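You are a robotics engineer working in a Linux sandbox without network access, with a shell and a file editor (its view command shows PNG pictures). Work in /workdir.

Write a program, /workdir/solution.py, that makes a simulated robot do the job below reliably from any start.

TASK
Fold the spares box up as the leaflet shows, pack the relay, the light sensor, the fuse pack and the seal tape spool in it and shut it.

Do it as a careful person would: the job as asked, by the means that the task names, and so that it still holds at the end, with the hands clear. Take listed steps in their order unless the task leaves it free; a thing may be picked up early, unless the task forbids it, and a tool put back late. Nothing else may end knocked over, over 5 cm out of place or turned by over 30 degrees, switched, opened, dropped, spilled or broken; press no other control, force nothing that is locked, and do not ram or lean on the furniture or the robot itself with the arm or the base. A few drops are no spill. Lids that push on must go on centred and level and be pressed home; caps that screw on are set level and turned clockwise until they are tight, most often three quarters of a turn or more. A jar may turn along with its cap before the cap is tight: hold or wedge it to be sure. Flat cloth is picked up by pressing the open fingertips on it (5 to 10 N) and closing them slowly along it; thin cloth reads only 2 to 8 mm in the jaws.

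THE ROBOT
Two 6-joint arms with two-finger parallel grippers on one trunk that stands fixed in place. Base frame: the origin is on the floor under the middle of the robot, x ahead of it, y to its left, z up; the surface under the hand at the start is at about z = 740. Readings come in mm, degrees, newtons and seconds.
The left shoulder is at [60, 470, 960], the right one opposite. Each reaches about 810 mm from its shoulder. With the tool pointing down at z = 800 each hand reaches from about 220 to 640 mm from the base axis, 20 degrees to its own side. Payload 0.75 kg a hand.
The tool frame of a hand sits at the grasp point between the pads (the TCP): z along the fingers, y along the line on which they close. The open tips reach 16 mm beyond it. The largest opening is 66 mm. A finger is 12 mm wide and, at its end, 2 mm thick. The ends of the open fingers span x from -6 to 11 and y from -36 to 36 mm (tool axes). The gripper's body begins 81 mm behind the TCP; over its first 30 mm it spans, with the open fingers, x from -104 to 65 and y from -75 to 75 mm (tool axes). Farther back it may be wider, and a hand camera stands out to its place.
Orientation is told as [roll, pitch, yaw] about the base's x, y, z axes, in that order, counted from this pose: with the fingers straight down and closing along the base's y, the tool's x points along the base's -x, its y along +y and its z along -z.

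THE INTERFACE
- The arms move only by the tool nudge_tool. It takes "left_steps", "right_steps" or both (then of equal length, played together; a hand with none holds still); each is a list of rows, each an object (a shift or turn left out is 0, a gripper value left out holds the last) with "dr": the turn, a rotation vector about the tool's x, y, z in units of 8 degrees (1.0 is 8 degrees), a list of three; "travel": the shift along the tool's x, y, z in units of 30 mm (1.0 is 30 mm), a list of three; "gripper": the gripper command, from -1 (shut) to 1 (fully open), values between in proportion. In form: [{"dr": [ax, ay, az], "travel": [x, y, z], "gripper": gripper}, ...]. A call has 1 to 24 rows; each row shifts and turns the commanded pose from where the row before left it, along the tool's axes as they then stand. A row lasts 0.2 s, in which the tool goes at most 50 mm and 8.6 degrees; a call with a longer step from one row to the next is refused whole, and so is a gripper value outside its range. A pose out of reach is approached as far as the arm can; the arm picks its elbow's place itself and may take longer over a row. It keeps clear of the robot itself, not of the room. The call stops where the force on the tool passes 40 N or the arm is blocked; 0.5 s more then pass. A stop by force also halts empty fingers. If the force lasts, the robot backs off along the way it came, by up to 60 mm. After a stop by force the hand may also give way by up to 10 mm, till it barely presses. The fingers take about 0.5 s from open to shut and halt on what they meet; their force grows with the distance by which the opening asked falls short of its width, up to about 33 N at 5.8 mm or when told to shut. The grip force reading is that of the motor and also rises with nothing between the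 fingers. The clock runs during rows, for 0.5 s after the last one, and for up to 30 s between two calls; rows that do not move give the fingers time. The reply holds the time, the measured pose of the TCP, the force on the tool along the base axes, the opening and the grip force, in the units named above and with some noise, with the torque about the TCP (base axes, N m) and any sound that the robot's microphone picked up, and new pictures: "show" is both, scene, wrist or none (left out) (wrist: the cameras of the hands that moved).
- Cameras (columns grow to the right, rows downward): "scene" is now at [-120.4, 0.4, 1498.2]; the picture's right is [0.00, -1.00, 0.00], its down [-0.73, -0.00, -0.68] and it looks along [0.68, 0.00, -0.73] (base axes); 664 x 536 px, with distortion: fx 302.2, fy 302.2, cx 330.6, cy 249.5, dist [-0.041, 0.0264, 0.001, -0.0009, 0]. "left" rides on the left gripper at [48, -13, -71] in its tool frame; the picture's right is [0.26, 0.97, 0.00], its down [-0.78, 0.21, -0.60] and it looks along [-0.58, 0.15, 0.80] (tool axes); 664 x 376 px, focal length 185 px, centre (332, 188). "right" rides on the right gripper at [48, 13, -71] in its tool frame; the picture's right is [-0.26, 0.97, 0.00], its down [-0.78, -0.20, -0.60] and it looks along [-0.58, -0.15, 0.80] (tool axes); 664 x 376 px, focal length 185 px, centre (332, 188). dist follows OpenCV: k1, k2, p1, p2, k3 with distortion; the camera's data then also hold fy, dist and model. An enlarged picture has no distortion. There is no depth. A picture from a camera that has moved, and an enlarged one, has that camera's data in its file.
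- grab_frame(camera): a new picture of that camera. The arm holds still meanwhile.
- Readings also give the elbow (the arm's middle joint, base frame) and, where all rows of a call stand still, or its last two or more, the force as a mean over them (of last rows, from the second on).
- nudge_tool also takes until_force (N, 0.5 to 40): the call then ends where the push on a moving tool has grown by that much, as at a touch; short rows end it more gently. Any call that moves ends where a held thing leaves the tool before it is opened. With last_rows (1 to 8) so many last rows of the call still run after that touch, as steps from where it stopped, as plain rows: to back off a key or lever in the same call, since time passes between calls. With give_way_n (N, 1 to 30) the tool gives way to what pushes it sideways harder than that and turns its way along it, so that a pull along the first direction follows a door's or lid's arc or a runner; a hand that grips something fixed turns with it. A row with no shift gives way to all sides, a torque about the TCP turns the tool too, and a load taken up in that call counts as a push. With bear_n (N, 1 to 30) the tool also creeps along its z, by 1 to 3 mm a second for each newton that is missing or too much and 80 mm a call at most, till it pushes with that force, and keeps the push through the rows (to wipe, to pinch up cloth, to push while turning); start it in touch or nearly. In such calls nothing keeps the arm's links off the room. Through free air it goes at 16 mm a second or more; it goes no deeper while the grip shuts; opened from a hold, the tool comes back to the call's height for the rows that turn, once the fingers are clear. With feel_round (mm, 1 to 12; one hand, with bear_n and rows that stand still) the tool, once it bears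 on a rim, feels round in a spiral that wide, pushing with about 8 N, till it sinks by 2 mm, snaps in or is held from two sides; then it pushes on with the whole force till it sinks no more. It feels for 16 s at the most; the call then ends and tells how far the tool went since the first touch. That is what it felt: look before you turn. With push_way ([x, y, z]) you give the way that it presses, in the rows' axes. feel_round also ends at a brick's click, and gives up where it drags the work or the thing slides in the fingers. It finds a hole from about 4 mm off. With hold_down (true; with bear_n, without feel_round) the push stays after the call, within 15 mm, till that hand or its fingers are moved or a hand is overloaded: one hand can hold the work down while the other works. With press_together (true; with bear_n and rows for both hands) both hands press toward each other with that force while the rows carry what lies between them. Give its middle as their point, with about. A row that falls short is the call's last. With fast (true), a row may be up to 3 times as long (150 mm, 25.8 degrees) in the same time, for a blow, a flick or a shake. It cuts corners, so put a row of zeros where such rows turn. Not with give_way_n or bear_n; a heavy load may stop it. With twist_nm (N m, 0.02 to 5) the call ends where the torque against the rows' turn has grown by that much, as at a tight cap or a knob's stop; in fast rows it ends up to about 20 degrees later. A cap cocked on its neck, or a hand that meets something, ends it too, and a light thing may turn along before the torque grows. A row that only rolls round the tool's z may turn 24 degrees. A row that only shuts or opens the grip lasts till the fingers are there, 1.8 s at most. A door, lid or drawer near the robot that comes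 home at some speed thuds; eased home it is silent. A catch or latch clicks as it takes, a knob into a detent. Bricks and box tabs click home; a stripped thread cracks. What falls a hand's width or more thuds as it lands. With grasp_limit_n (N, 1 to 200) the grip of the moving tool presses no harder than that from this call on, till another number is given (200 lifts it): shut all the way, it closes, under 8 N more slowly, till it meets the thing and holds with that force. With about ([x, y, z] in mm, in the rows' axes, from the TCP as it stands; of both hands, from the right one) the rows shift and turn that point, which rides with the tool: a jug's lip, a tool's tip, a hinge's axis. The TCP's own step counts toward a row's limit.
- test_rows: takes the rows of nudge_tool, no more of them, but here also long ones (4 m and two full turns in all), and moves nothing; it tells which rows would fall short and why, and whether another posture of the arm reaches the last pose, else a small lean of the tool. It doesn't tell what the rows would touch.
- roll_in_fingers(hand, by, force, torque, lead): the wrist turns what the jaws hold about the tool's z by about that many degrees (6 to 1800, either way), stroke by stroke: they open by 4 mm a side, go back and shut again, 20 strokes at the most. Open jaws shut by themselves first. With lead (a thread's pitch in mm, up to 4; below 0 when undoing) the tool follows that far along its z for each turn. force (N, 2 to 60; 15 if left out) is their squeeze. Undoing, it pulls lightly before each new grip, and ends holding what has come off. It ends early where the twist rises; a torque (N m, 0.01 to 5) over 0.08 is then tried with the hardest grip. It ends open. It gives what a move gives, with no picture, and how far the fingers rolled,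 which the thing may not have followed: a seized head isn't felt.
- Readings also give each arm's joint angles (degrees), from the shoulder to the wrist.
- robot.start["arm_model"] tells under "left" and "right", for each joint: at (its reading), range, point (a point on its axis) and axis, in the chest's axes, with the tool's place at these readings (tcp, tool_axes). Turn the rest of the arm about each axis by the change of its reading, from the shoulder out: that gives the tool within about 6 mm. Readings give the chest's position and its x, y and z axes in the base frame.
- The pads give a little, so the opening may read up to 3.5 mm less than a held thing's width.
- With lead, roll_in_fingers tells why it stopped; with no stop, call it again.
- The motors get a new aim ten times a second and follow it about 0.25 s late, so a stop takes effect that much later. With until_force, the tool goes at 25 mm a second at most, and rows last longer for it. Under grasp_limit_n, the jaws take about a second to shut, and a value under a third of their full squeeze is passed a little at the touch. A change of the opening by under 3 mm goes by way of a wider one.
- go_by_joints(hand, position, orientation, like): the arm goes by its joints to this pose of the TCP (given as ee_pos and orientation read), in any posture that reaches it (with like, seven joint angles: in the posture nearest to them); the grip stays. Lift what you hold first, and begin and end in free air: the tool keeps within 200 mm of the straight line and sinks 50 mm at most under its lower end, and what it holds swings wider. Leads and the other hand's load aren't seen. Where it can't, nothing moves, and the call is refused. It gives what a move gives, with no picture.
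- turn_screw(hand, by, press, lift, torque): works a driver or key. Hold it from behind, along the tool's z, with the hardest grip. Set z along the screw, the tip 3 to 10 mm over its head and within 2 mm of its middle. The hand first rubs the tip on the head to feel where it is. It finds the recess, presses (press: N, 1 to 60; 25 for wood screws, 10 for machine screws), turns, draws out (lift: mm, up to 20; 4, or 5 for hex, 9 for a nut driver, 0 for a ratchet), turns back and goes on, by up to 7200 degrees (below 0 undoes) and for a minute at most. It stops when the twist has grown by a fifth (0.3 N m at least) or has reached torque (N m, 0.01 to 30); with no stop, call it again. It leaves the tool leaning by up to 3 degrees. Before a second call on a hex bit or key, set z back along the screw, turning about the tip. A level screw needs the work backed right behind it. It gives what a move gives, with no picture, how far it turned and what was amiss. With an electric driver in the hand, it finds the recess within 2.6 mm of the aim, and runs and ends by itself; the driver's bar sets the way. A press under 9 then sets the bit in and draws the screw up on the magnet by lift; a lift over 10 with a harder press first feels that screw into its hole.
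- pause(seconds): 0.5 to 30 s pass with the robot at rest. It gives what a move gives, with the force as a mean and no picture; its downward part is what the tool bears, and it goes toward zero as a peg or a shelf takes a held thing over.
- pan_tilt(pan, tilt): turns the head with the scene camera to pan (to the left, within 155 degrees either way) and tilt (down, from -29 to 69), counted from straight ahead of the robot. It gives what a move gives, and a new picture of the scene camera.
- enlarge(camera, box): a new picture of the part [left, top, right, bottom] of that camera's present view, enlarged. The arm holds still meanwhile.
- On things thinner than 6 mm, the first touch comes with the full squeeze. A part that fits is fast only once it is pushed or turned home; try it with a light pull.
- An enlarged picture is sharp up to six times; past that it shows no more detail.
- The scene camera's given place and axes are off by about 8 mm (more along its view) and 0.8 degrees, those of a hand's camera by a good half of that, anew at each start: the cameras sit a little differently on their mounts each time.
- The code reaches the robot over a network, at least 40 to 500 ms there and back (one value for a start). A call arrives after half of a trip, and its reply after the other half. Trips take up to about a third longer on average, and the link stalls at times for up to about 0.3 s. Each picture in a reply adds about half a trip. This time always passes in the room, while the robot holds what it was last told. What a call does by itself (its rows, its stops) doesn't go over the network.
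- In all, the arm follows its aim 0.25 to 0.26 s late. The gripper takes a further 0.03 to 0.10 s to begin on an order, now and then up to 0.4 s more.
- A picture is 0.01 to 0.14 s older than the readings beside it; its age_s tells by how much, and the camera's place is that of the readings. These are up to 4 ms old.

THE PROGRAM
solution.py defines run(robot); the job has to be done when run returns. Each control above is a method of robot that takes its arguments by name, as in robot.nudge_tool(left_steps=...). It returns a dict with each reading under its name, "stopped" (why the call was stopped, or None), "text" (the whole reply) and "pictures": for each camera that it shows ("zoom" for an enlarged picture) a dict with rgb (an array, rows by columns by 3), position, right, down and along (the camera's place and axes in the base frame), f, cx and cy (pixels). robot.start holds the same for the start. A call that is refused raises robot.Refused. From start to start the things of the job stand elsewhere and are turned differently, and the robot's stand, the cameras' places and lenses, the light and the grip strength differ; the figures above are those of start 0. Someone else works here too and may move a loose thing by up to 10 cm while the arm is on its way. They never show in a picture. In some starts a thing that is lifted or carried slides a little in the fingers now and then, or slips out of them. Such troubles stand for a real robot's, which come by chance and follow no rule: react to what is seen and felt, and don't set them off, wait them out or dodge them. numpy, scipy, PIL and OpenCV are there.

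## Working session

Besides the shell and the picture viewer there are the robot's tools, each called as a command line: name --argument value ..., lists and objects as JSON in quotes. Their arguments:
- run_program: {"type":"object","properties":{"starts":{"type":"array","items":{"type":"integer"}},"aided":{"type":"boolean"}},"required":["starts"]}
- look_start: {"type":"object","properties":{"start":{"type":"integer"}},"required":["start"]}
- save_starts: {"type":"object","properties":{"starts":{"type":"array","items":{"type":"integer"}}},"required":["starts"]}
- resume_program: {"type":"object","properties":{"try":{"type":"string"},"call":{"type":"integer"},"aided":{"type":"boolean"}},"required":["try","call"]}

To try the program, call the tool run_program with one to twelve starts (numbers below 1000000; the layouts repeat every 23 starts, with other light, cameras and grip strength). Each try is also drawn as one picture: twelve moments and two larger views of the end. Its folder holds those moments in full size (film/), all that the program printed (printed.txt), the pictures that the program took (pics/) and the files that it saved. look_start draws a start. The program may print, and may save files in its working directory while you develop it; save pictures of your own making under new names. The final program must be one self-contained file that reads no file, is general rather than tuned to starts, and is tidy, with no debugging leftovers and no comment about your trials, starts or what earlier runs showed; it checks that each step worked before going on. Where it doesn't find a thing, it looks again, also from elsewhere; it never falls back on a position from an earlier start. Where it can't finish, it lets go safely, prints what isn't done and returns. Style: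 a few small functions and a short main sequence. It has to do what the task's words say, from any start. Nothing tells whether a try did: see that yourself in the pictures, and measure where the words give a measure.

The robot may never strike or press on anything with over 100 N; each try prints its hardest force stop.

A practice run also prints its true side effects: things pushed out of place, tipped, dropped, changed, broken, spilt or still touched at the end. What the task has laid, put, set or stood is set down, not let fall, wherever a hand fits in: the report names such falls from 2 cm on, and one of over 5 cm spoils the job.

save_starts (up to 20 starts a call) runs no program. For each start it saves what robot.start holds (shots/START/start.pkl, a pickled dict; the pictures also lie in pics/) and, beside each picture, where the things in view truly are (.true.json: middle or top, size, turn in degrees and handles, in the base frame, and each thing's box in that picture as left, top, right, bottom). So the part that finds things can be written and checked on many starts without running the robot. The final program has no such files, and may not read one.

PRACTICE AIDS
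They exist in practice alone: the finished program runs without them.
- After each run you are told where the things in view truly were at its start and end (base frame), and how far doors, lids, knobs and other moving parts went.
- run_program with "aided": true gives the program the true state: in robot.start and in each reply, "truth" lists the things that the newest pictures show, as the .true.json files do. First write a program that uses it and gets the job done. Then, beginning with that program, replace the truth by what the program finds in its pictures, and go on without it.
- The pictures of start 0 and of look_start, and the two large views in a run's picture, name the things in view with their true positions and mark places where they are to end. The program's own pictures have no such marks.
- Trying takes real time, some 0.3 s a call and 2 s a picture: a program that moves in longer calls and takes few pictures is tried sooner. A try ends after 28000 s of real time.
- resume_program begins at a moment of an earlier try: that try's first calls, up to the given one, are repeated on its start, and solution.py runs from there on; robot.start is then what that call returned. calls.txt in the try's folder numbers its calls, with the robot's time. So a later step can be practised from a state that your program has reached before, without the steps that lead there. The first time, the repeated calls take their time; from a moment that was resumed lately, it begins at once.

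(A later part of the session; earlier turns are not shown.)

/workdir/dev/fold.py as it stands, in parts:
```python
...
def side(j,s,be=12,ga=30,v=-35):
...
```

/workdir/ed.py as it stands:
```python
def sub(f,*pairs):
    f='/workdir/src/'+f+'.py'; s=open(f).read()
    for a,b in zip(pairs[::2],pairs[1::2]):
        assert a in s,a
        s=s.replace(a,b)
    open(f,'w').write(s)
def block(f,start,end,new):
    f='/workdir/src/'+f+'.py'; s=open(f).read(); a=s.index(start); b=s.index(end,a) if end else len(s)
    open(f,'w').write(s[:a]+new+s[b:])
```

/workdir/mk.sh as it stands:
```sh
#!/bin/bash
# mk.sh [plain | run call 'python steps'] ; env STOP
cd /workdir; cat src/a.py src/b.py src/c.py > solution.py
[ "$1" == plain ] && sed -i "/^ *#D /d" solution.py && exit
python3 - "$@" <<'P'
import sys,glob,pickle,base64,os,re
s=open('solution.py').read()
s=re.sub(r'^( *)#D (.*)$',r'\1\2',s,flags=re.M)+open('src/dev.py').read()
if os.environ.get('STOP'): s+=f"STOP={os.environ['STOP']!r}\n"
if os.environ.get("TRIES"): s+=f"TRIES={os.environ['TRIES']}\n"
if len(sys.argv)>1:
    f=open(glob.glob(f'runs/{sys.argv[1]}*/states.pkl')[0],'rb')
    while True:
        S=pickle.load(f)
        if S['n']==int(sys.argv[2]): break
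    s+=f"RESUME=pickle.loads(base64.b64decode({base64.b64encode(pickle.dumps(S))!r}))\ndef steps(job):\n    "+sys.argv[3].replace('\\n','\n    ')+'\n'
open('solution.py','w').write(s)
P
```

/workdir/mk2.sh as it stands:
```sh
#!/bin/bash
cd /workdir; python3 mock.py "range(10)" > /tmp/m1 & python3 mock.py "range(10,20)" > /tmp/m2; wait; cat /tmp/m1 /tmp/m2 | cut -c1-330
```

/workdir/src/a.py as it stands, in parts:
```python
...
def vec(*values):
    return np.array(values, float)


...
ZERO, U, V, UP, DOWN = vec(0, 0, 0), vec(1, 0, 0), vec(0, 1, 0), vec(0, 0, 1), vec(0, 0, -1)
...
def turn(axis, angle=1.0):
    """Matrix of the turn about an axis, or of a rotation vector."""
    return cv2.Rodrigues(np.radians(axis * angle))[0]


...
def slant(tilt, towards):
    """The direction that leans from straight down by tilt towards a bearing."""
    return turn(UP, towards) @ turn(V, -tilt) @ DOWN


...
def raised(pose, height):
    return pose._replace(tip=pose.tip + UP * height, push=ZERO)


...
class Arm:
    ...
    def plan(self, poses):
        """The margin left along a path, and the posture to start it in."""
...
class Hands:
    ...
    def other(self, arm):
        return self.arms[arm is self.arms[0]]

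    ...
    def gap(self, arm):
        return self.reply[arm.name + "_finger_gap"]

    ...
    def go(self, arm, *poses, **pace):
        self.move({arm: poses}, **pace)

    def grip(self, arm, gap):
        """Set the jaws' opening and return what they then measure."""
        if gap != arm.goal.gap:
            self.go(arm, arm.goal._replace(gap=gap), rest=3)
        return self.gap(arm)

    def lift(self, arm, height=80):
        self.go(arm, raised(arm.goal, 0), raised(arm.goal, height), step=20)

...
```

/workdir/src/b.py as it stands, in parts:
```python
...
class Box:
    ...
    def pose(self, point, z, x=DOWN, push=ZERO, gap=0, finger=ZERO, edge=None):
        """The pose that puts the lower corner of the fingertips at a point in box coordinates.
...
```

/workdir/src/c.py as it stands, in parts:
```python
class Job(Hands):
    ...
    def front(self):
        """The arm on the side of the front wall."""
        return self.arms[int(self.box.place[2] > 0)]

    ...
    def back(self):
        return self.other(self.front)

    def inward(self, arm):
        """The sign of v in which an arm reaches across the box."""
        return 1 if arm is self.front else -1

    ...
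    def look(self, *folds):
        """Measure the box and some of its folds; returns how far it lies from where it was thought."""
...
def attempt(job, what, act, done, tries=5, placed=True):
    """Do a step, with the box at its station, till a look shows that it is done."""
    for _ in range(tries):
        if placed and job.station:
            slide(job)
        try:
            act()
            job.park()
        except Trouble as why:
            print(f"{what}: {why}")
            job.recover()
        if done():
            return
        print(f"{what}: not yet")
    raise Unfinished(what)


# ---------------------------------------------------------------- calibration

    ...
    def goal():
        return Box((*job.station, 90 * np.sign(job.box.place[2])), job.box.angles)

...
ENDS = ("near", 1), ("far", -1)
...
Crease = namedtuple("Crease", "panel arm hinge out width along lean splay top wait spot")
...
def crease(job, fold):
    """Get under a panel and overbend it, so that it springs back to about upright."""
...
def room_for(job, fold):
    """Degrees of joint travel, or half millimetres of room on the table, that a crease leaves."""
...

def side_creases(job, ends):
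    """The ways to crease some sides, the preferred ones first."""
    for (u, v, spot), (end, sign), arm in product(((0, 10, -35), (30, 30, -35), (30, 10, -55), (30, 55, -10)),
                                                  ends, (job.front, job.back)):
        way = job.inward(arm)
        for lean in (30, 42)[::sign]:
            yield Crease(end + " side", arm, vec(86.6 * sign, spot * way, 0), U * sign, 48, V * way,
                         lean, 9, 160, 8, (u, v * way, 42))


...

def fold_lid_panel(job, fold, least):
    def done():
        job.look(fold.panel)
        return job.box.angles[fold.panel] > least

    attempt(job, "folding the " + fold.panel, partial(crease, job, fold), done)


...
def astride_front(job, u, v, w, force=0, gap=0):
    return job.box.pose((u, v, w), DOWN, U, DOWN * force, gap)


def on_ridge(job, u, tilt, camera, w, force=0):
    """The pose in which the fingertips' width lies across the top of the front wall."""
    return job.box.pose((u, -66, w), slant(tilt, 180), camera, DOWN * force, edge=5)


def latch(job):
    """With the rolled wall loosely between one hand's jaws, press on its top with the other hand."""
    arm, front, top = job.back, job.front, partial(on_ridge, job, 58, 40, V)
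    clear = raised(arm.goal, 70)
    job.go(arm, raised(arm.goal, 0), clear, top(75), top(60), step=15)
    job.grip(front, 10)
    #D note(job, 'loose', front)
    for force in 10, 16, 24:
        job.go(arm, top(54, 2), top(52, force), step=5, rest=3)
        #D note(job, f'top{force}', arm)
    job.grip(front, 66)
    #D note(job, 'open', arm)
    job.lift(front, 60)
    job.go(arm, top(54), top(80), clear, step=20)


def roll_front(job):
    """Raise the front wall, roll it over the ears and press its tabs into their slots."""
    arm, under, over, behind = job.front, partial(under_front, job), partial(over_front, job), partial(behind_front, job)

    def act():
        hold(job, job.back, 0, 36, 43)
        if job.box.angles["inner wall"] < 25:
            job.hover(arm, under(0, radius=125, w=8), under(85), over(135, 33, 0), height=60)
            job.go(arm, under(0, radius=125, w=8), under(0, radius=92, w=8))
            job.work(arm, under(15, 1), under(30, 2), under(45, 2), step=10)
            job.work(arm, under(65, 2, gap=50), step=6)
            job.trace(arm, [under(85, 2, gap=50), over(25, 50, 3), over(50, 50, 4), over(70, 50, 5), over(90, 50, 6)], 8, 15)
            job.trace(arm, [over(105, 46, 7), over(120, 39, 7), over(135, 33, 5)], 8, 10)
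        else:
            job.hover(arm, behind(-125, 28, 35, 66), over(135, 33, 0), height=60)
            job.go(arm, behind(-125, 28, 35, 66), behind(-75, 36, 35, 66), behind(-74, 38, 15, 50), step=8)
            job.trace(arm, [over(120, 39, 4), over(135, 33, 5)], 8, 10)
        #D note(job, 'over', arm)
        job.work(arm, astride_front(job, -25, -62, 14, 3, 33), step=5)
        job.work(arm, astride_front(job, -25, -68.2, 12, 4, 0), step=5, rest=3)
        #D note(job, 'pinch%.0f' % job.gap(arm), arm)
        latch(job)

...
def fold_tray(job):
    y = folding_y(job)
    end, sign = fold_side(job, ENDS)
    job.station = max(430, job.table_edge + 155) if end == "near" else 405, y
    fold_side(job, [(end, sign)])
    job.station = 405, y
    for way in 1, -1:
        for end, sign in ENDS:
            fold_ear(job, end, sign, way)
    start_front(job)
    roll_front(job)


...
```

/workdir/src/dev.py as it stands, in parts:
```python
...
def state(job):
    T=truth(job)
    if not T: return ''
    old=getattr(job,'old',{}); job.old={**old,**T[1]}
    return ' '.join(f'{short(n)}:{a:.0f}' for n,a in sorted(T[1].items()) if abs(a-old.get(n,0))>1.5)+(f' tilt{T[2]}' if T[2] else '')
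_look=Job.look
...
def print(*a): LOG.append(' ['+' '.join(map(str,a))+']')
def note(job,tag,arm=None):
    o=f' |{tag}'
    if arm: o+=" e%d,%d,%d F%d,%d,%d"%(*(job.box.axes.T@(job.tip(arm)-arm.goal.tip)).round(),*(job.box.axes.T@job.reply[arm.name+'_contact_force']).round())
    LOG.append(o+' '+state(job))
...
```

resume_program --try "053_start19" --call 275 --aided true

```text
start 19: the program ran to its end; ended at 538 s after 32 calls; force stops 0; side effects: none; picture: runs/060_start19/film.png
truly, at the start (base frame, mm): spares box middle [421.0, 35.0, 741.0], turned 173.0 degrees; relay middle [395.0, 363.0, 750.0], turned -28.0 degrees; spares box inside top [421.0, 33.0, 743.0], turned 173.0 degrees; light sensor middle [548.0, 375.0, 749.0], turned -155.0 degrees; fuse pack middle [286.0, -350.0, 749.0], turned 38.0 degrees; seal tape spool middle [447.0, -420.0, 748.0], turned -107.0 degrees; spares box right front ear middle [323.0, 144.0, 741.0], turned to -0.0 degrees (shut 90.0, open 0.0); spares box wall top middle [436.0, 157.0, 741.0], turned to -0.0 degrees (shut 90.0, open 0.0); spares box inner wall middle [439.0, 184.0, 741.0], turned to 0.0 degrees (shut 90.0, open 0.0); spares box front wall middle [433.0, 130.0, 741.0], turned to -0.0 degrees (shut 90.0, open 0.0); spares box right side middle [311.0, 48.0, 741.0], turned to 0.0 degrees (shut 90.0, open 0.0); spares box left front ear middle [543.0, 118.0, 741.0], turned to -0.0 degrees (shut 90.0, open 0.0); spares box left side middle [531.0, 22.0, 741.0], turned to 0.0 degrees (shut 90.0, open 0.0); spares box right back ear middle [300.0, -47.0, 741.0], turned to 0.0 degrees (shut 90.0, open 0.0); spares box back wall middle [410.0, -60.0, 741.0], turned to -0.0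 degrees (shut 90.0, open 0.0); spares box right lid wing middle [299.0, -141.0, 741.0], turned to 0.0 degrees (shut 90.0, open 0.0)
truly, at the end (base frame, mm): spares box middle [409.0, 20.0, 742.0], turned 180.0 degrees; relay middle [395.0, 363.0, 750.0], turned -28.0 degrees; spares box inside top [409.0, 18.0, 743.0], turned 180.0 degrees; light sensor middle [548.0, 375.0, 749.0], turned -155.0 degrees; fuse pack middle [286.0, -350.0, 749.0], turned 38.0 degrees; seal tape spool middle [447.0, -420.0, 748.0], turned -107.0 degrees; spares box wall top middle [409.0, 88.0, 791.0], turned to 70.0 degrees (shut 90.0, open 0.0); spares box lid flap middle [407.0, -252.0, 742.0], turned to -0.0 degrees (shut 90.0, open 0.0); spares box right lid wing middle [307.0, -169.0, 742.0], turned to 0.1 degrees (shut 90.0, open 0.0); spares box lid middle [408.0, -166.0, 742.0], turned to 0.0 degrees (shut 90.0, open 0.0); spares box right front ear middle [352.0, 89.0, 765.0], turned to 89.6 degrees (shut 90.0, open 0.0); spares box front wall middle [409.0, 92.0, 766.0], turned to 89.7 degrees (shut 90.0, open 0.0); spares box inner wall middle [409.0, 84.0, 768.0], turned to 107.9 degrees (shut 90.0, open 0.0); spares box right back ear middle [349.0, -44.0, 765.0], turned to 98.4 degrees (shut 90.0, open 0.0); spares box left front ear middle [467.0, 88.0, 766.0], turned to 89.6 degrees (shut 90.0, open 0.0); spares box back wall middle [408.0, -76.0, 742.0], turned to -0.0 degrees (shut 90.0, open 0.0)
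truly, parts that move: spares box right front ear turns from 90 (shut) to 0 (open) degrees: -0 at the start, -0 to 108.3 on the way, 89.6 at the end; spares box wall top turns from 90 (shut) to 0 (open) degrees: -0 at the start, -0 to 97.1 on the way, 70 at the end; spares box inner wall turns from 90 (shut) to 0 (open) degrees: 0 at the start, 0 to 110.7 on the way, 107.9 at the end; spares box front wall turns from 90 (shut) to 0 (open) degrees: -0 at the start, -0 to 91.3 on the way, 89.7 at the end; spares box right side turns from 90 (shut) to 0 (open) degrees: 0 at the start, 0 to 90.5 on the way, 90.5 at the end; spares box left front ear turns from 90 (shut) to 0 (open) degrees: -0 at the start, -0 to 99 on the way, 89.6 at the end; spares box left side turns from 90 (shut) to 0 (open) degrees: 0 at the start, 0 to 90 on the way, 90 at the end; spares box right back ear turns from 90 (shut) to 0 (open) degrees: 0 at the start, 0 to 98.8 on the way, 98.4 at the end
275 locking front wall: |over e-2,-2,0 F0,2,4 fbe:97 ffe:89 fs:89 fw:87 iw:49 nfe:90 wt:88 |pinch8 e4,0,-1 F2,1,4 fw:90 iw:111 wt:69 |loose e1,-2,-2 F-2,2,2 iw:109 |top10 e1,0,1 F2,2,20 tilt1 |top16 e1,-1,1 F0,1,27 tilt2 |top24 e1,0,1 F0,4,36 tilt1 |open e1,0,1 F1,3,36 tilt1 wt?90/70 iw?90/108 moved7 [locking the front wall: not yet] [Not done locking the front wall]
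307 calls 537 s
```

```bash
cd /workdir; grep -l click runs/*/printed.txt; for r in 044 045; do echo == $r; cat runs/${r}*/printed.txt | cut -c1-260 | tail -22; done; tail -32 runs/045*/solution.py | cut -c1-220
```

```text
runs/045_start19/printed.txt
runs/056_start19/printed.txt
== 044
lift e[-52 0 48] F[-1 -1 -1]
off e[-13 -14 37] F[-2 -2 -2]
lift e[-56 4 48] F[-1 0 0]
off e[-14 -15 38] F[-2 -1 -1]
lift e[-60 6 49] F[-1 0 -2]
off e[-14 -15 37] F[-1 -2 -2]
lift e[-64 9 48] F[ 0 1 -2]
off e[-15 -14 36] F[-2 -1 -1]
Traceback (most recent call last):
  File "solution.py", line 389, in run
    for s in (1,-1): crease(j,j.K,j.name(s)+' lid wing',V(82*s,205,0),U*s,-VV,40,ga=38,top=155); j.look()
                     ~~~~~~^^^^^^^^^^^^^^^^^^^^^^^^^^^^^^^^^^^^^^^^^^^^^^^^^^^^^^^^^^^^^^^^^^^^
  File "solution.py", line 368, in crease
    j.reach(h,pad(0,out=5),pad(top),grip=1); pry(j,h,pad,N,20,5,lambda:j.angle(name)>1.5); j.go(h,pad(0,out=5,w=1.5),step=5)
                                             ~~~^^^^^^^^^^^^^^^^^^^^^^^^^^^^^^^^^^^^^^^^^
  File "solution.py", line 306, in pry
    raise Exception('edge does not lift')
Exception: edge does not lift
== 045
o1 ff[ 0 2 -2] e[ 1 -1 -2] F[ 3 -5 2] box [415, 27] 178 fw:91 iw:11 rfe:105 wt:13
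o2 ff[ 0 3 -3] e[ 1 -1 -2] F[ 3 -7 3] iw:13 lfe:98 rfe:109 wt:37
o3 ff[-1 2 -4] e[ 1 -1 -3] F[ 3 -5 4] lfe:99 wt:59
o4 ff[-1 1 -5] e[ 0 -2 0] F[ 3 -3 8] iw:34 lfe:98 ls:84 rfe:107 wt:58
p0 ff[ 0 -2 -7] e[ 0 -6 -8] F[1 0 3] fw:90 iw:42 lfe:94 ls:88 rfe:96 wt:80
p1 ff[ 0 -3 -4] e[-1 -6 -4] F[ 3 -1 4] fw:87 lfe:89 ls:89 rfe:91 wt:89
p2 ff[ 0 -2 -1] e[-1 -2 1] F[-1 2 3] fw:88 lfe:90 ls:90 rfe:90 wt:94
shut 8.2 e[ 1 -2 1] F[-1 0 6] fw:90 iw:110 wt:70
shut 8.2 [90.0, 69.8, 110.3, 89.6, 89.6] [ -4.  -70.3  11.2]
open 23.8 [89.8, 69.6, 108.8, 89.6, 89.6] [ -2.4 -71.9   3.6]
shut2 8.2 [90.0, 70.6, 109.5, 89.6, 89.6] [ -2.4 -70.2   3.8]
t-8 9.5 [90.6, 71.1, 109.0, 90.0, 90.0] [ -3.  -71.1   3.9]
t8 9.6 [89.8, 71.0, 109.0, 89.6, 89.6] [ -2.7 -69.5   3.1]
open 24.4 [89.6, 74.5, 104.4, 89.6, 89.6] [ -5.5 -68.2   5.7]
shut20 8.1 [89.9, 76.4, 103.9, 89.6, 89.6] [ 16.7 -70.8   5.2]
open 24.2 [89.6, 76.1, 102.8, 89.6, 89.6] [ 16.5 -70.3   5.6]
  NOTE heard: click, click
top 0.0 [89.5, 81.1, 97.9, 89.6, 89.6] [ -5.5 -68.   52.4]
top 0.0 [90.5, 89.6, 89.6, 90.0, 90.1] [ -5.6 -66.9  51.6]
top 0.0 [90.5, 92.3, 86.8, 90.0, 90.1] [ -5.7 -67.   51.5]
off 0.0 [89.4, 92.6, 86.6, 89.6, 89.6] [ -5.3 -66.6 112.2]
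SAVED home 372.6
    both((0,80),grip=-1,free=True,step=35); both((0,10),step=20); both((0,1),(0,0,f),step=5); j.say('press',j.F); j.say('press',j.K)
    both((0,0,f,1),*[(t,0,f,1) for t in np.linspace(0,1,5)[1:]],(1,0,f),step=8); j.say('drag',j.F); j.say('drag',j.K)
    both((1,2),(1,20),(1,80),step=15)
def crease(j,h,name,o,out_,along,width,top=160,be=12,ga=30,N=11,wait=8):
    "o: point on the hinge; out_: way from the hinge to the edge; along: way the fingers lean"
    M=np.stack([out_,along,V(0,0,1)],1); z=M@(Ry(be)@down(ga,90)); R=width-10
    def pad(th,T=0,N=0,out=0,w=0,r=width,deep=0):
        p=V(out,0,1.5+w)+Ry(-th)@V(r,0,-1.5)+deep*V(-np.sin(np.radians(be)),0,-1)
        return j.at(o+M@p,z,-along,out_,66,F=M@(Ry(-th)@V(-N,0,T)))
    j.reach(h,pad(0,out=5),pad(top),grip=1); pry(j,h,pad,N,20,5,lambda:j.angle(name)>1.5); j.go(h,pad(0,out=5,w=1.5),step=5)
    j.work(h,pad(0,-1,out=4),pad(0,-1,5,out=-1),pad(12,3,7,deep=3),pad(24,5,7,deep=4),pad(36,5,4,deep=6),step=4); j.say('second',h)
    way=[pad(55,4,2,deep=10)]+[pad(a,4+max(0,a-120)/9,r=R) for a in (75,95,115,130,142,152,160) if a<top]+[pad(top,4+max(0,top-120)/9,r=R)]*2
    j.trace(h,way,step=6)
    j.b.last=j.b.r.pause(seconds=wait); j.say('flat',h)
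    j.work(h,*[pad(top-d,T,r=R) for d,T in ((15,4),(40,2),(60,0))],pad(top/2-5,out=8),step=12); j.up(h,70); j.say('done',h)
def carry(j,c1,dyaw):
    h=j.F; P=lambda w:j.at(V(0,-68.2,w),DOWN,U,low=5)
    j.reach(h,P(25),grip=G(44),rise=60); j.go(h,P(25),step=12); j.go(h,P(25),grip=-1,hold=3); j.go(h,P(28))
    j.c=c1; j.B=Rz(dyaw)@j.B; j.go(h,P(28),P(24),step=12); j.go(h,P(24),grip=G(44),hold=3); j.up(h,70); j.say('carried',h); j.look()
import base64
STATE=pickle.loads(base64.b64decode(b'gASVrAMAAAAAAAB9lCiMBXF1aWV0lIiMA2NhbJR9lCiMBGxlZnSUjBZudW1weS5fY29yZS5tdWx0aWFycmF5lIwMX3JlY29uc3RydWN0lJOUjAVudW1weZSMB25kYXJyYXmUk5RLAIWUQwFilIeUUpQoSwFLD4WUaAiMBWR0eXBllJOUjAJmOJ
def run(robot):
    b=Bot(robot,STATE); j=Job(b); h=j.F; front(j)
    def A(t):
        T=b.truth(); print(t,b.last[h+'_finger_gap'],[T.get(n,{}).get('now',0) for n in ('front wall','wall top','inner wall','left front ear','right front ear')],(j.B.T@(b.pose(h)[0]-j.c)))
    P=lambda w,f=0,v=-68.2,u=0,t=0:j.at(V(u,v,w),down(t,90),U,low=5,F=V(0,0,-f))
    A('shut'); j.go(h,P(6,3),grip=G(24),hold=3); A('open'); j.go(h,P(6,3),grip=-1,hold=3); A('shut2')
    j.go(h,P(6,3,t=-8),hold=2); A('t-8'); j.go(h,P(6,3,t=8),hold=2); A('t8'); j.go(h,P(6,3,-70)); j.go(h,P(6),grip=G(24),hold=3); A('open')
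    j.go(h,P(6,u=20),grip=G(24)); j.go(h,P(6,3,u=20),grip=-1,hold=3); A('shut20');  j.go(h,P(6,u=20),grip=G(24),hold=3); A('open')
    j.go(h,P(70,v=-72)); j.go(h,P(60,v=-67),grip=-1,hold=2)
    for f in (5,12,20): j.go(h,P(52,f,-66.5),hold=2); A('top')
    release(j,h,60); A('off'); b.zoom(j.c+j.B@V(0,-60,20),30); b.save('home')
```

```bash
cd /workdir; python3 - <<'E'
from ed import *
sub('c','''    job.grip(front, 10)
    #D note(job, 'loose', front)
''','''    job.go(front, front.goal, rest=3, grasp_limit_n=6)
    #D note(job, 'loose%.1f/%.0f' % (job.gap(front), job.reply[front.name + '_finger_force']), front)
''','''    job.grip(front, 66)
    #D note(job, 'open', arm)
''','''    job.go(front, front.goal._replace(gap=66), rest=3, grasp_limit_n=200)
    #D note(job, 'open', arm)
''')
sub('dev','''    old=getattr(job,'old',{}); job.old={**old,**T[1]}
''','''    old=getattr(job,'old',{}); job.old={**old,**{n:a for n,a in T[1].items() if abs(a-old.get(n,0))>1.5}}
''')
E
TRIES=1 ./mk.sh 053 275 'roll_front(job)'
```

```text
(no output)
```

resume_program --try "053_start19" --call 275 --aided true

```text
start 19: the program ran to its end; ended at 538 s after 32 calls; force stops 0; side effects: none; picture: runs/061_start19/film.png
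truly, at the start (base frame, mm): spares box middle [421.0, 35.0, 741.0], turned 173.0 degrees; relay middle [395.0, 363.0, 750.0], turned -28.0 degrees; spares box inside top [421.0, 33.0, 743.0], turned 173.0 degrees; light sensor middle [548.0, 375.0, 749.0], turned -155.0 degrees; fuse pack middle [286.0, -350.0, 749.0], turned 38.0 degrees; seal tape spool middle [447.0, -420.0, 748.0], turned -107.0 degrees; spares box right front ear middle [323.0, 144.0, 741.0], turned to -0.0 degrees (shut 90.0, open 0.0); spares box wall top middle [436.0, 157.0, 741.0], turned to -0.0 degrees (shut 90.0, open 0.0); spares box inner wall middle [439.0, 184.0, 741.0], turned to 0.0 degrees (shut 90.0, open 0.0); spares box front wall middle [433.0, 130.0, 741.0], turned to -0.0 degrees (shut 90.0, open 0.0); spares box right side middle [311.0, 48.0, 741.0], turned to 0.0 degrees (shut 90.0, open 0.0); spares box left front ear middle [543.0, 118.0, 741.0], turned to -0.0 degrees (shut 90.0, open 0.0); spares box left side middle [531.0, 22.0, 741.0], turned to 0.0 degrees (shut 90.0, open 0.0); spares box right back ear middle [300.0, -47.0, 741.0], turned to 0.0 degrees (shut 90.0, open 0.0); spares box back wall middle [410.0, -60.0, 741.0], turned to -0.0 degrees (shut 90.0, open 0.0); spares box right lid wing middle [299.0, -141.0, 741.0], turned to 0.0 degrees (shut 90.0, open 0.0)
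truly, at the end (base frame, mm): spares box middle [408.0, 17.0, 742.0], turned 180.0 degrees; relay middle [395.0, 363.0, 750.0], turned -28.0 degrees; spares box inside top [408.0, 15.0, 743.0], turned 180.0 degrees; light sensor middle [548.0, 375.0, 749.0], turned -155.0 degrees; fuse pack middle [286.0, -350.0, 749.0], turned 38.0 degrees; seal tape spool middle [447.0, -420.0, 748.0], turned -107.0 degrees; spares box lid flap middle [407.0, -255.0, 742.0], turned to 0.0 degrees (shut 90.0, open 0.0); spares box wall top middle [408.0, 86.0, 789.0], turned to 92.4 degrees (shut 90.0, open 0.0); spares box right lid wing middle [307.0, -172.0, 742.0], turned to 0.1 degrees (shut 90.0, open 0.0); spares box lid middle [407.0, -169.0, 742.0], turned to 0.1 degrees (shut 90.0, open 0.0); spares box right front ear middle [351.0, 86.0, 765.0], turned to 89.6 degrees (shut 90.0, open 0.0); spares box front wall middle [408.0, 89.0, 766.0], turned to 89.4 degrees (shut 90.0, open 0.0); spares box inner wall middle [408.0, 82.0, 766.0], turned to 86.7 degrees (shut 90.0, open 0.0); spares box right back ear middle [348.0, -47.0, 765.0], turned to 98.8 degrees (shut 90.0, open 0.0); spares box left front ear middle [466.0, 85.0, 766.0], turned to 89.6 degrees (shut 90.0, open 0.0); spares box back wall middle [408.0, -79.0, 742.0], turned to -0.1 degrees (shut 90.0, open 0.0)
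truly, parts that move: spares box right front ear turns from 90 (shut) to 0 (open) degrees: -0 at the start, -0 to 108.5 on the way, 89.6 at the end; spares box wall top turns from 90 (shut) to 0 (open) degrees: -0 at the start, -0 to 97.2 on the way, 92.4 at the end; spares box inner wall turns from 90 (shut) to 0 (open) degrees: 0 at the start, 0 to 109.9 on the way, 86.7 at the end; spares box front wall turns from 90 (shut) to 0 (open) degrees: -0 at the start, -0 to 91.3 on the way, 89.4 at the end; spares box right side turns from 90 (shut) to 0 (open) degrees: 0 at the start, 0 to 90.5 on the way, 90.5 at the end; spares box left front ear turns from 90 (shut) to 0 (open) degrees: -0 at the start, -0 to 99 on the way, 89.6 at the end; spares box left side turns from 90 (shut) to 0 (open) degrees: 0 at the start, 0 to 90 on the way, 90 at the end; spares box right back ear turns from 90 (shut) to 0 (open) degrees: 0 at the start, 0 to 98.8 on the way, 98.8 at the end
275 locking front wall: |over e-2,-2,0 F-1,2,3 fbe:97 ffe:90 fs:90 fw:88 iw:46 nfe:90 wt:91 |pinch9 e5,0,-1 F2,-1,5 fw:90 iw:110 wt:70 |loose8.6/21 e2,0,-1 F-1,1,1 |top10 e2,-1,1 F0,3,19 iw:108 wt:72 tilt1 |top16 e2,0,1 F1,3,24 iw:103 wt:77 [ 301 heard: click, click] |top24 e2,0,0 F1,6,34 iw:99 wt:82 |open e1,0,-1 F0,3,35 iw:88 wt:91 tilt1 moved5
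307 calls 537 s
```

```bash
cd /workdir; python3 - <<'E'
from ed import *
sub('c','''    job.go(front, front.goal, rest=3, grasp_limit_n=6)
''','','''astride_front(job, -25, -68.2, 12, 4, 0), step=5, rest=3)''','''astride_front(job, -25, -68.2, 12, 4, 0), step=5, rest=5, grasp_limit_n=9)''')
E
TRIES=2 ./mk.sh 053 275 'roll_front(job)\nfor spare in SPARES: pack(job, spare)\nfold_lid(job)\nshut(job)'
```

```text
(no output)
```

resume_program --try "053_start19" --call 275 --aided true

```text
start 19: the program ran to its end; ended at 601 s after 64 calls; force stops 0; side effects: none; picture: runs/062_start19/film.png
truly, at the start (base frame, mm): spares box middle [421.0, 35.0, 741.0], turned 173.0 degrees; relay middle [395.0, 363.0, 750.0], turned -28.0 degrees; spares box inside top [421.0, 33.0, 743.0], turned 173.0 degrees; light sensor middle [548.0, 375.0, 749.0], turned -155.0 degrees; fuse pack middle [286.0, -350.0, 749.0], turned 38.0 degrees; seal tape spool middle [447.0, -420.0, 748.0], turned -107.0 degrees; spares box right front ear middle [323.0, 144.0, 741.0], turned to -0.0 degrees (shut 90.0, open 0.0); spares box wall top middle [436.0, 157.0, 741.0], turned to -0.0 degrees (shut 90.0, open 0.0); spares box inner wall middle [439.0, 184.0, 741.0], turned to 0.0 degrees (shut 90.0, open 0.0); spares box front wall middle [433.0, 130.0, 741.0], turned to -0.0 degrees (shut 90.0, open 0.0); spares box right side middle [311.0, 48.0, 741.0], turned to 0.0 degrees (shut 90.0, open 0.0); spares box left front ear middle [543.0, 118.0, 741.0], turned to -0.0 degrees (shut 90.0, open 0.0); spares box left side middle [531.0, 22.0, 741.0], turned to 0.0 degrees (shut 90.0, open 0.0); spares box right back ear middle [300.0, -47.0, 741.0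], turned to 0.0 degrees (shut 90.0, open 0.0); spares box back wall middle [410.0, -60.0, 741.0], turned to -0.0 degrees (shut 90.0, open 0.0); spares box right lid wing middle [299.0, -141.0, 741.0], turned to 0.0 degrees (shut 90.0, open 0.0)
truly, at the end (base frame, mm): spares box middle [410.0, 42.0, 741.0], turned 178.0 degrees; relay middle [395.0, 363.0, 750.0], turned -28.0 degrees; spares box inside top [410.0, 40.0, 743.0], turned 178.0 degrees; light sensor middle [548.0, 375.0, 749.0], turned -155.0 degrees; fuse pack middle [286.0, -350.0, 749.0], turned 38.0 degrees; seal tape spool middle [447.0, -420.0, 748.0], turned -107.0 degrees; spares box inner wall middle [412.0, 123.0, 799.0], turned to 37.3 degrees (shut 90.0, open 0.0); spares box wall top middle [413.0, 143.0, 782.0], turned to 57.2 degrees (shut 90.0, open 0.0); spares box lid flap middle [403.0, -230.0, 742.0], turned to 0.0 degrees (shut 90.0, open 0.0); spares box right front ear middle [354.0, 112.0, 766.0], turned to 88.9 degrees (shut 90.0, open 0.0); spares box front wall middle [412.0, 129.0, 760.0], turned to 50.4 degrees (shut 90.0, open 0.0); spares box right lid wing middle [305.0, -144.0, 742.0], turned to 0.1 degrees (shut 90.0, open 0.0); spares box lid middle [405.0, -144.0, 741.0], turned to 0.0 degrees (shut 90.0, open 0.0); spares box left front ear middle [469.0, 109.0, 765.0], turned to 89.3 degrees (shut 90.0, open 0.0); spares box right side middle [323.0, 44.0, 766.0], turned to 89.7 degrees (shut 90.0, open 0.0); spares box right back ear middle [348.0, -21.0, 766.0], turned to 98.4 degrees (shut 90.0, open 0.0)
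truly, parts that move: spares box right front ear turns from 90 (shut) to 0 (open) degrees: -0 at the start, -0 to 108.6 on the way, 88.9 at the end; spares box wall top turns from 90 (shut) to 0 (open) degrees: -0 at the start, -0 to 98.2 on the way, 57.2 at the end; spares box inner wall turns from 90 (shut) to 0 (open) degrees: 0 at the start, 0 to 65.5 on the way, 37.3 at the end; spares box front wall turns from 90 (shut) to 0 (open) degrees: -0 at the start, -0 to 91.3 on the way, 50.4 at the end; spares box right side turns from 90 (shut) to 0 (open) degrees: 0 at the start, 0 to 90.9 on the way, 89.7 at the end; spares box left front ear turns from 90 (shut) to 0 (open) degrees: -0 at the start, -0 to 99.1 on the way, 89.3 at the end; spares box left side turns from 90 (shut) to 0 (open) degrees: 0 at the start, 0 to 90.1 on the way, 90.1 at the end; spares box right back ear turns from 90 (shut) to 0 (open) degrees: 0 at the start, 0 to 98.8 on the way, 98.4 at the end
275 locking front wall: |over e-3,-2,0 F0,3,3 fbe:97 ffe:90 fs:90 fw:88 iw:38 nfe:90 wt:97 |pinch25 e5,7,-3 F-4,8,0 iw:62 |loose25.0/8 e3,0,-3 F0,2,0 |top10 e2,3,-8 F1,2,15 |top16 e3,5,-11 F2,5,22 |top24 e2,6,-12 F1,5,29 |open e2,5,-13 F1,5,30 wt?51/57 iw?51/36 moved22 fw:50 iw:36 wt:57 [locking the front wall: not yet]
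306 sliding box: |over e0,-6,-8 F0,2,3 fw:88 iw:62 wt:90 |pinch26 e8,7,-6 F-3,8,0 iw:64 wt:95 |loose25.2/8 e3,-2,-5 F-1,2,0 |top10 e3,2,-9 F0,1,16 |top16 e4,4,-11 F0,2,21 |top24 e5,5,-12 F0,1,32 tilt1 |open e5,5,-12 F1,1,32 iw:55 wt?51/57 iw?51/37 moved22 fw:50 iw:37 wt:57 [locking the front wall: not yet] [Not done locking the front wall]
339 calls 600 s
```

```bash
cd /workdir; python3 - <<'E'
from ed import *
sub('c','''step=5, rest=5, grasp_limit_n=9)''','''step=5, rest=3)''')
block('c','def on_ridge(','def roll_front(job):','''def latch(job):
    """Ease one hand's pinch on the rolled wall and press the wall's top home with the other."""
    arm, front, clear = job.back, job.front, raised(job.back.goal, 70)

    def top(w, force=0):
        return job.box.pose((58, -66, w), slant(40, 180), V, DOWN * force, edge=5)

    job.go(arm, raised(arm.goal, 0), clear, top(75), top(60), step=15)
    job.go(front, front.goal, rest=5, grasp_limit_n=6)
    #D note(job, 'loose%.1f/%.0f' % (job.gap(front), job.reply[front.name + '_finger_force']), front)
    job.go(arm, top(54, 2), top(52, 24), step=5, rest=10)
    #D note(job, 'top', arm)
    job.go(front, front.goal._replace(gap=66), rest=5, grasp_limit_n=200)
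    #D note(job, 'open', arm)
    job.lift(front, 60)
    job.go(arm, top(54), top(80), clear, step=20)


''')
E
TRIES=2 ./mk.sh 053 275 'roll_front(job)\nfor spare in SPARES: pack(job, spare)\nfold_lid(job)\nshut(job)'
```

```text
(no output)
```

resume_program --try "053_start19" --call 275 --aided true

```text
start 19: the program ran to its end; ended at 945 s after 250 calls; force stops 0; side effects: none; picture: runs/063_start19/film.png
truly, at the start (base frame, mm): spares box middle [421.0, 35.0, 741.0], turned 173.0 degrees; relay middle [395.0, 363.0, 750.0], turned -28.0 degrees; spares box inside top [421.0, 33.0, 743.0], turned 173.0 degrees; light sensor middle [548.0, 375.0, 749.0], turned -155.0 degrees; fuse pack middle [286.0, -350.0, 749.0], turned 38.0 degrees; seal tape spool middle [447.0, -420.0, 748.0], turned -107.0 degrees; spares box right front ear middle [323.0, 144.0, 741.0], turned to -0.0 degrees (shut 90.0, open 0.0); spares box wall top middle [436.0, 157.0, 741.0], turned to -0.0 degrees (shut 90.0, open 0.0); spares box inner wall middle [439.0, 184.0, 741.0], turned to 0.0 degrees (shut 90.0, open 0.0); spares box front wall middle [433.0, 130.0, 741.0], turned to -0.0 degrees (shut 90.0, open 0.0); spares box right side middle [311.0, 48.0, 741.0], turned to 0.0 degrees (shut 90.0, open 0.0); spares box left front ear middle [543.0, 118.0, 741.0], turned to -0.0 degrees (shut 90.0, open 0.0); spares box left side middle [531.0, 22.0, 741.0], turned to 0.0 degrees (shut 90.0, open 0.0); spares box right back ear middle [300.0, -47.0, 741.0], turned to 0.0 degrees (shut 90.0, open 0.0); spares box back wall middle [410.0, -60.0, 741.0], turned to -0.0 degrees (shut 90.0, open 0.0); spares box right lid wing middle [299.0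, -141.0, 741.0], turned to 0.0 degrees (shut 90.0, open 0.0)
truly, at the end (base frame, mm): spares box middle [395.0, 6.0, 741.0], turned -173.0 degrees; spares box inside top [395.0, 4.0, 743.0], turned -173.0 degrees; light sensor middle [436.0, 40.0, 752.0], turned 97.0 degrees; spares box wall top middle [386.0, 74.0, 790.0], turned to 86.0 degrees (shut 90.0, open 0.0); spares box right back ear middle [344.0, -68.0, 766.0], turned to 93.4 degrees (shut 90.0, open 0.0); spares box front wall middle [386.0, 77.0, 766.0], turned to 89.4 degrees (shut 90.0, open 0.0); spares box lid flap middle [387.0, 66.0, 772.0], turned to 88.3 degrees (shut 90.0, open 0.0); spares box right front ear middle [329.0, 66.0, 766.0], turned to 89.6 degrees (shut 90.0, open 0.0); spares box back wall middle [404.0, -66.0, 766.0], turned to 87.7 degrees (shut 90.0, open 0.0); spares box inner wall middle [386.0, 70.0, 766.0], turned to 93.1 degrees (shut 90.0, open 0.0); spares box lid middle [396.0, -1.0, 791.0], turned to 91.3 degrees (shut 90.0, open 0.0); spares box right lid wing middle [315.0, -8.0, 773.0], turned to 92.4 degrees (shut 90.0, open 0.0); spares box right side middle [309.0, -5.0, 766.0], turned to 89.9 degrees (shut 90.0, open 0.0); spares box left lid wing middle [473.0, 13.0, 773.0], turned to 102.7 degrees (shut 90.0, open 0.0)
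truly, parts that move: spares box right front ear turns from 90 (shut) to 0 (open) degrees: -0 at the start, -0 to 108.5 on the way, 89.6 at the end; spares box wall top turns from 90 (shut) to 0 (open) degrees: -0 at the start, -0 to 97.4 on the way, 86 at the end; spares box inner wall turns from 90 (shut) to 0 (open) degrees: 0 at the start, 0 to 109.8 on the way, 93.1 at the end; spares box front wall turns from 90 (shut) to 0 (open) degrees: -0 at the start, -0 to 91.3 on the way, 89.4 at the end; spares box right side turns from 90 (shut) to 0 (open) degrees: 0 at the start, 0 to 90.6 on the way, 89.9 at the end; spares box left front ear turns from 90 (shut) to 0 (open) degrees: -0 at the start, -0 to 99 on the way, 89.6 at the end; spares box left side turns from 90 (shut) to 0 (open) degrees: 0 at the start, 0 to 90 on the way, 89.8 at the end; spares box right back ear turns from 90 (shut) to 0 (open) degrees: 0 at the start, 0 to 98.8 on the way, 93.4 at the end
275 locking front wall: |over e-2,-3,-1 F0,2,4 fbe:97 ffe:90 fs:90 fw:88 iw:43 nfe:90 wt:95 |pinch8 e4,-1,-1 F3,0,1 fw:90 iw:110 wt:70 |loose8.2/20 e2,-1,0 F0,0,0 [ 300 heard: click, click] |top e1,1,-1 F0,4,34 iw:91 wt:90 |open e1,1,-1 F0,4,35 iw:88 wt:92
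306 packing relay:
320 packing light sensor:
335 packing fuse pack: moved4
350 packing seal tape spool:
365 folding near wing:
365 sliding box: ERR[-3.9 0.2 0.2] moved5 moved13 |w0.4 e-3,0,0 F17,8,6 | e-3,0,0 F11,-1,-3 nw:4 |up e-5,1,-1 F14,2,-3 nw:18 nw:99
409 folding far wing: ERR[ 2. 0.6 -0.6] ERR[ 2.5 0.3 -0.7] |w1.3 e1,0,0 F-15,-1,-1 | e1,0,-2 F-15,0,-2 |up e1,1,-2 F-15,-1,-3 fw:16
440 folding flap: |w0.9 e0,0,0 F2,15,0 fw:103 | e1,0,-2 F0,14,-3 |up e1,0,0 F0,14,-3 fl:18 fl:80
470 raising back wall:
470 sliding box: moved4 moved4 bw:18 iw:92 nw:90 wt:87
498 shutting lid: ERR[-4.4 0.3 1.1] moved7 moved12 bw:88 fl:88 li:91 nbe:93 nw:92
525 calls 945 s
```

View /workdir/runs/063_start19/film.png

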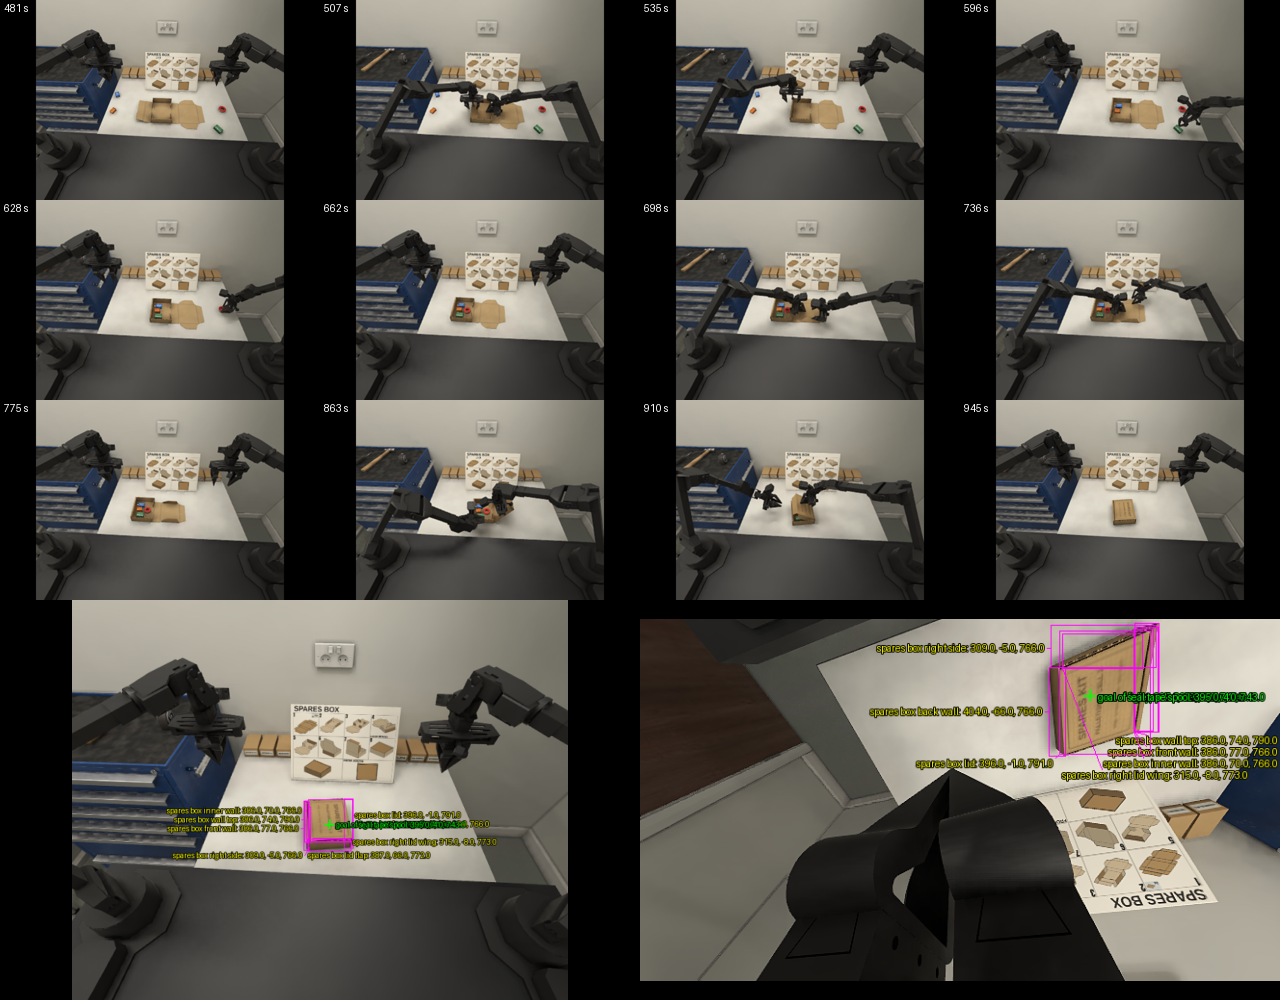

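```bash
cd /workdir; python3 - <<'E'
from ed import *
sub('c','''        if done():
            return
        print(f"{what}: not yet")
''','''        try:
            if done():
                return
            print(f"{what}: not yet")
        except Trouble as why:
            print(f"{what}: {why}")
''')
block('c','def side_creases(','def fold_lid_panel','''def side_creases(job, end, sign):
    """The ways to crease a side, the preferred ones first."""
    for (u, v, spot), arm in product(((0, 10, -35), (30, 30, -35), (30, 10, -55), (30, 55, -10)),
                                     (job.front, job.back)):
        way = job.inward(arm)
        for lean in (30, 42)[::sign]:
            yield Crease(end + " side", arm, vec(86.6 * sign, spot * way, 0), U * sign, 48, V * way,
                         lean, 9, 160, 8, (u, v * way, 42))


def handiest(job, creases):
    return max(creases, key=lambda fold: min(room_for(job, fold), 8))


def fold_side(job, end, sign):
    """Stand up the near or the far side."""
    def done():
        job.look(end + " side", end + " front ear", end + " back ear")
        return job.box.angles[end + " side"] > 80

    attempt(job, f"folding the {end} side", lambda: crease(job, handiest(job, side_creases(job, end, sign))), done)


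''')
sub('c','''    end, sign = fold_side(job, ENDS)
    job.station = max(430, job.table_edge + 155) if end == "near" else 405, y
    fold_side(job, [(end, sign)])
''','''    ways = zip(*(side_creases(job, *end) for end in ENDS))
    near_first = handiest(job, (fold for pair in ways for fold in pair)).panel == "near side"
    first, second = ENDS if near_first else ENDS[::-1]
    fold_side(job, *first)
    job.station = 405 if near_first else max(430, job.table_edge + 155), y
    fold_side(job, *second)
''')
E
./mk2.sh; ./mk.sh
```

```text
0 368 915 [8, 8] nF30/(0, 10):8@[466. -14.] fK42/(0, -10):8@[405. -14.]
1 367 918 [9, 8] nF30/(0, 10):8@[460. -54.] fF42/(0, 10):8@[405.  15.]
2 365 908 [8, 8] nF30/(0, 10):8@[457.  67.] fF42/(0, 10):8@[405.  15.]
3 376 933 [8, 8] fK42/(0, -10):8@[408. -30.] nF42/(0, 10):8@[430. -15.] ligh25,0 [packing the light sensor: left far [644. 224. 860.]] fuse10,0
4 366 910 [9, 7] nF30/(0, 10):8@[431. -57.] fF42/(0, 10):8@[405.  15.]
5 366 908 [8, 8] nF30/(0, 10):8@[423.  49.] fF42/(0, 10):8@[405.  15.] rela10,0 fuse10,0
6 376 942 [9, 9] fK42/(30, -30):8@[ 439. -125.] nF42/(0, 10):8@[430.  15.] rela10,0
7 373 924 [8, 7] fF42/(0, 10):8@[415. -57.] nF42/(0, 10):8@[430.  15.]
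8 365 908 [8, 8] nF30/(0, 10):8@[437.  13.] fF42/(0, 10):8@[405.  15.]
9 366 913 [8, 8] nF30/(0, 10):8@[469.  86.] fF42/(0, 10):8@[405.  15.]
10 372 924 [8, 8] fF42/(0, 10):8@[433. -15.] nF30/(0, 10):8@[430. -19.]
11 363 904 [8, 6] nF30/(0, 10):8@[414.   5.] fF42/(0, 10):8@[405.  15.] ligh20,-8 [packing the light sensor: left far [641. 225. 866.]]
12 374 927 [8, 8] fF42/(0, 10):8@[407.  50.] nF42/(0, 10):8@[430.  15.] rela10,0
13 363 895 [7, 8] nF30/(0, 10):8@[413.  71.] fF42/(0, 10):8@[405.  49.] [FAIL locking the front wall: the right arm does not reach ['latch(job)', 'job.go(arm, raised(arm.goal, 0), clear, top(75), t']] fuse20,-8
14 366 909 [8, 8] nF42/(0, 10):8@[441.  60.] fF42/(0, 10):8@[405.  15.] rela10,0
15 372 922 [8, 7] fF42/(0, 10):8@[408. -40.] nF42/(0, 10):8@[430.  14.] fuse10,0
16 366 910 [8, 8] nF30/(0, 10):8@[453.  89.] fF42/(0, 10):8@[405.  28.]
17 382 949 [8, 8] fF42/(0, 10):8@[448.  21.] nF30/(0, 10):8@[470.  15.] fuse25,16 [packing the fuse pack: right far [ 667. -215.  818.]]
18 364 900 [9, 6] nF30/(0, 10):8@[ 378. -135.] fF42/(0, 10):8@[405. -50.] [FAIL locking the front wall: the left arm does not reach ['latch(job)', 'job.go(arm, raised(arm.goal, 0), clear, top(75), t']] rela25,0
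19 366 910 [8, 8] nF30/(0, 10):8@[421.  35.] fF42/(0, 10):8@[405.  15.] rela10,0 fuse10,0
```

```bash
cd /workdir; python3 - <<'E'
from ed import *
sub('c','''    def top(w, force=0):
        return job.box.pose((58, -66, w), slant(40, 180), V, DOWN * force, edge=5)

''','''    def ridge(towards, w, force=0):
        return job.box.pose((58, -66, w), slant(40, towards), turn(UP, towards) @ -V, DOWN * force, edge=5)

    top = max((partial(ridge, towards) for towards in (180, 195, 210, 225)),
              key=lambda top: min(arm.plan([clear, top(75), top(52)])[0], 12))
''')
E
python3 mock.py "[13,18,19,16,3]"; ./mk.sh
```

```text
13 364 904 [7, 8] nF30/(0, 10):8@[413.  71.] fF42/(0, 10):8@[405.  49.] fuse20,-8
18 365 910 [9, 6] nF30/(0, 10):8@[ 378. -135.] fF42/(0, 10):8@[405. -50.] rela25,0
19 366 910 [8, 8] nF30/(0, 10):8@[421.  35.] fF42/(0, 10):8@[405.  15.] rela10,0 fuse10,0
16 366 910 [8, 8] nF30/(0, 10):8@[453.  89.] fF42/(0, 10):8@[405.  28.]
3 376 933 [8, 8] fK42/(0, -10):8@[408. -30.] nF42/(0, 10):8@[430. -15.] ligh25,0 [packing the light sensor: left far [644. 224. 860.]] fuse10,0
```

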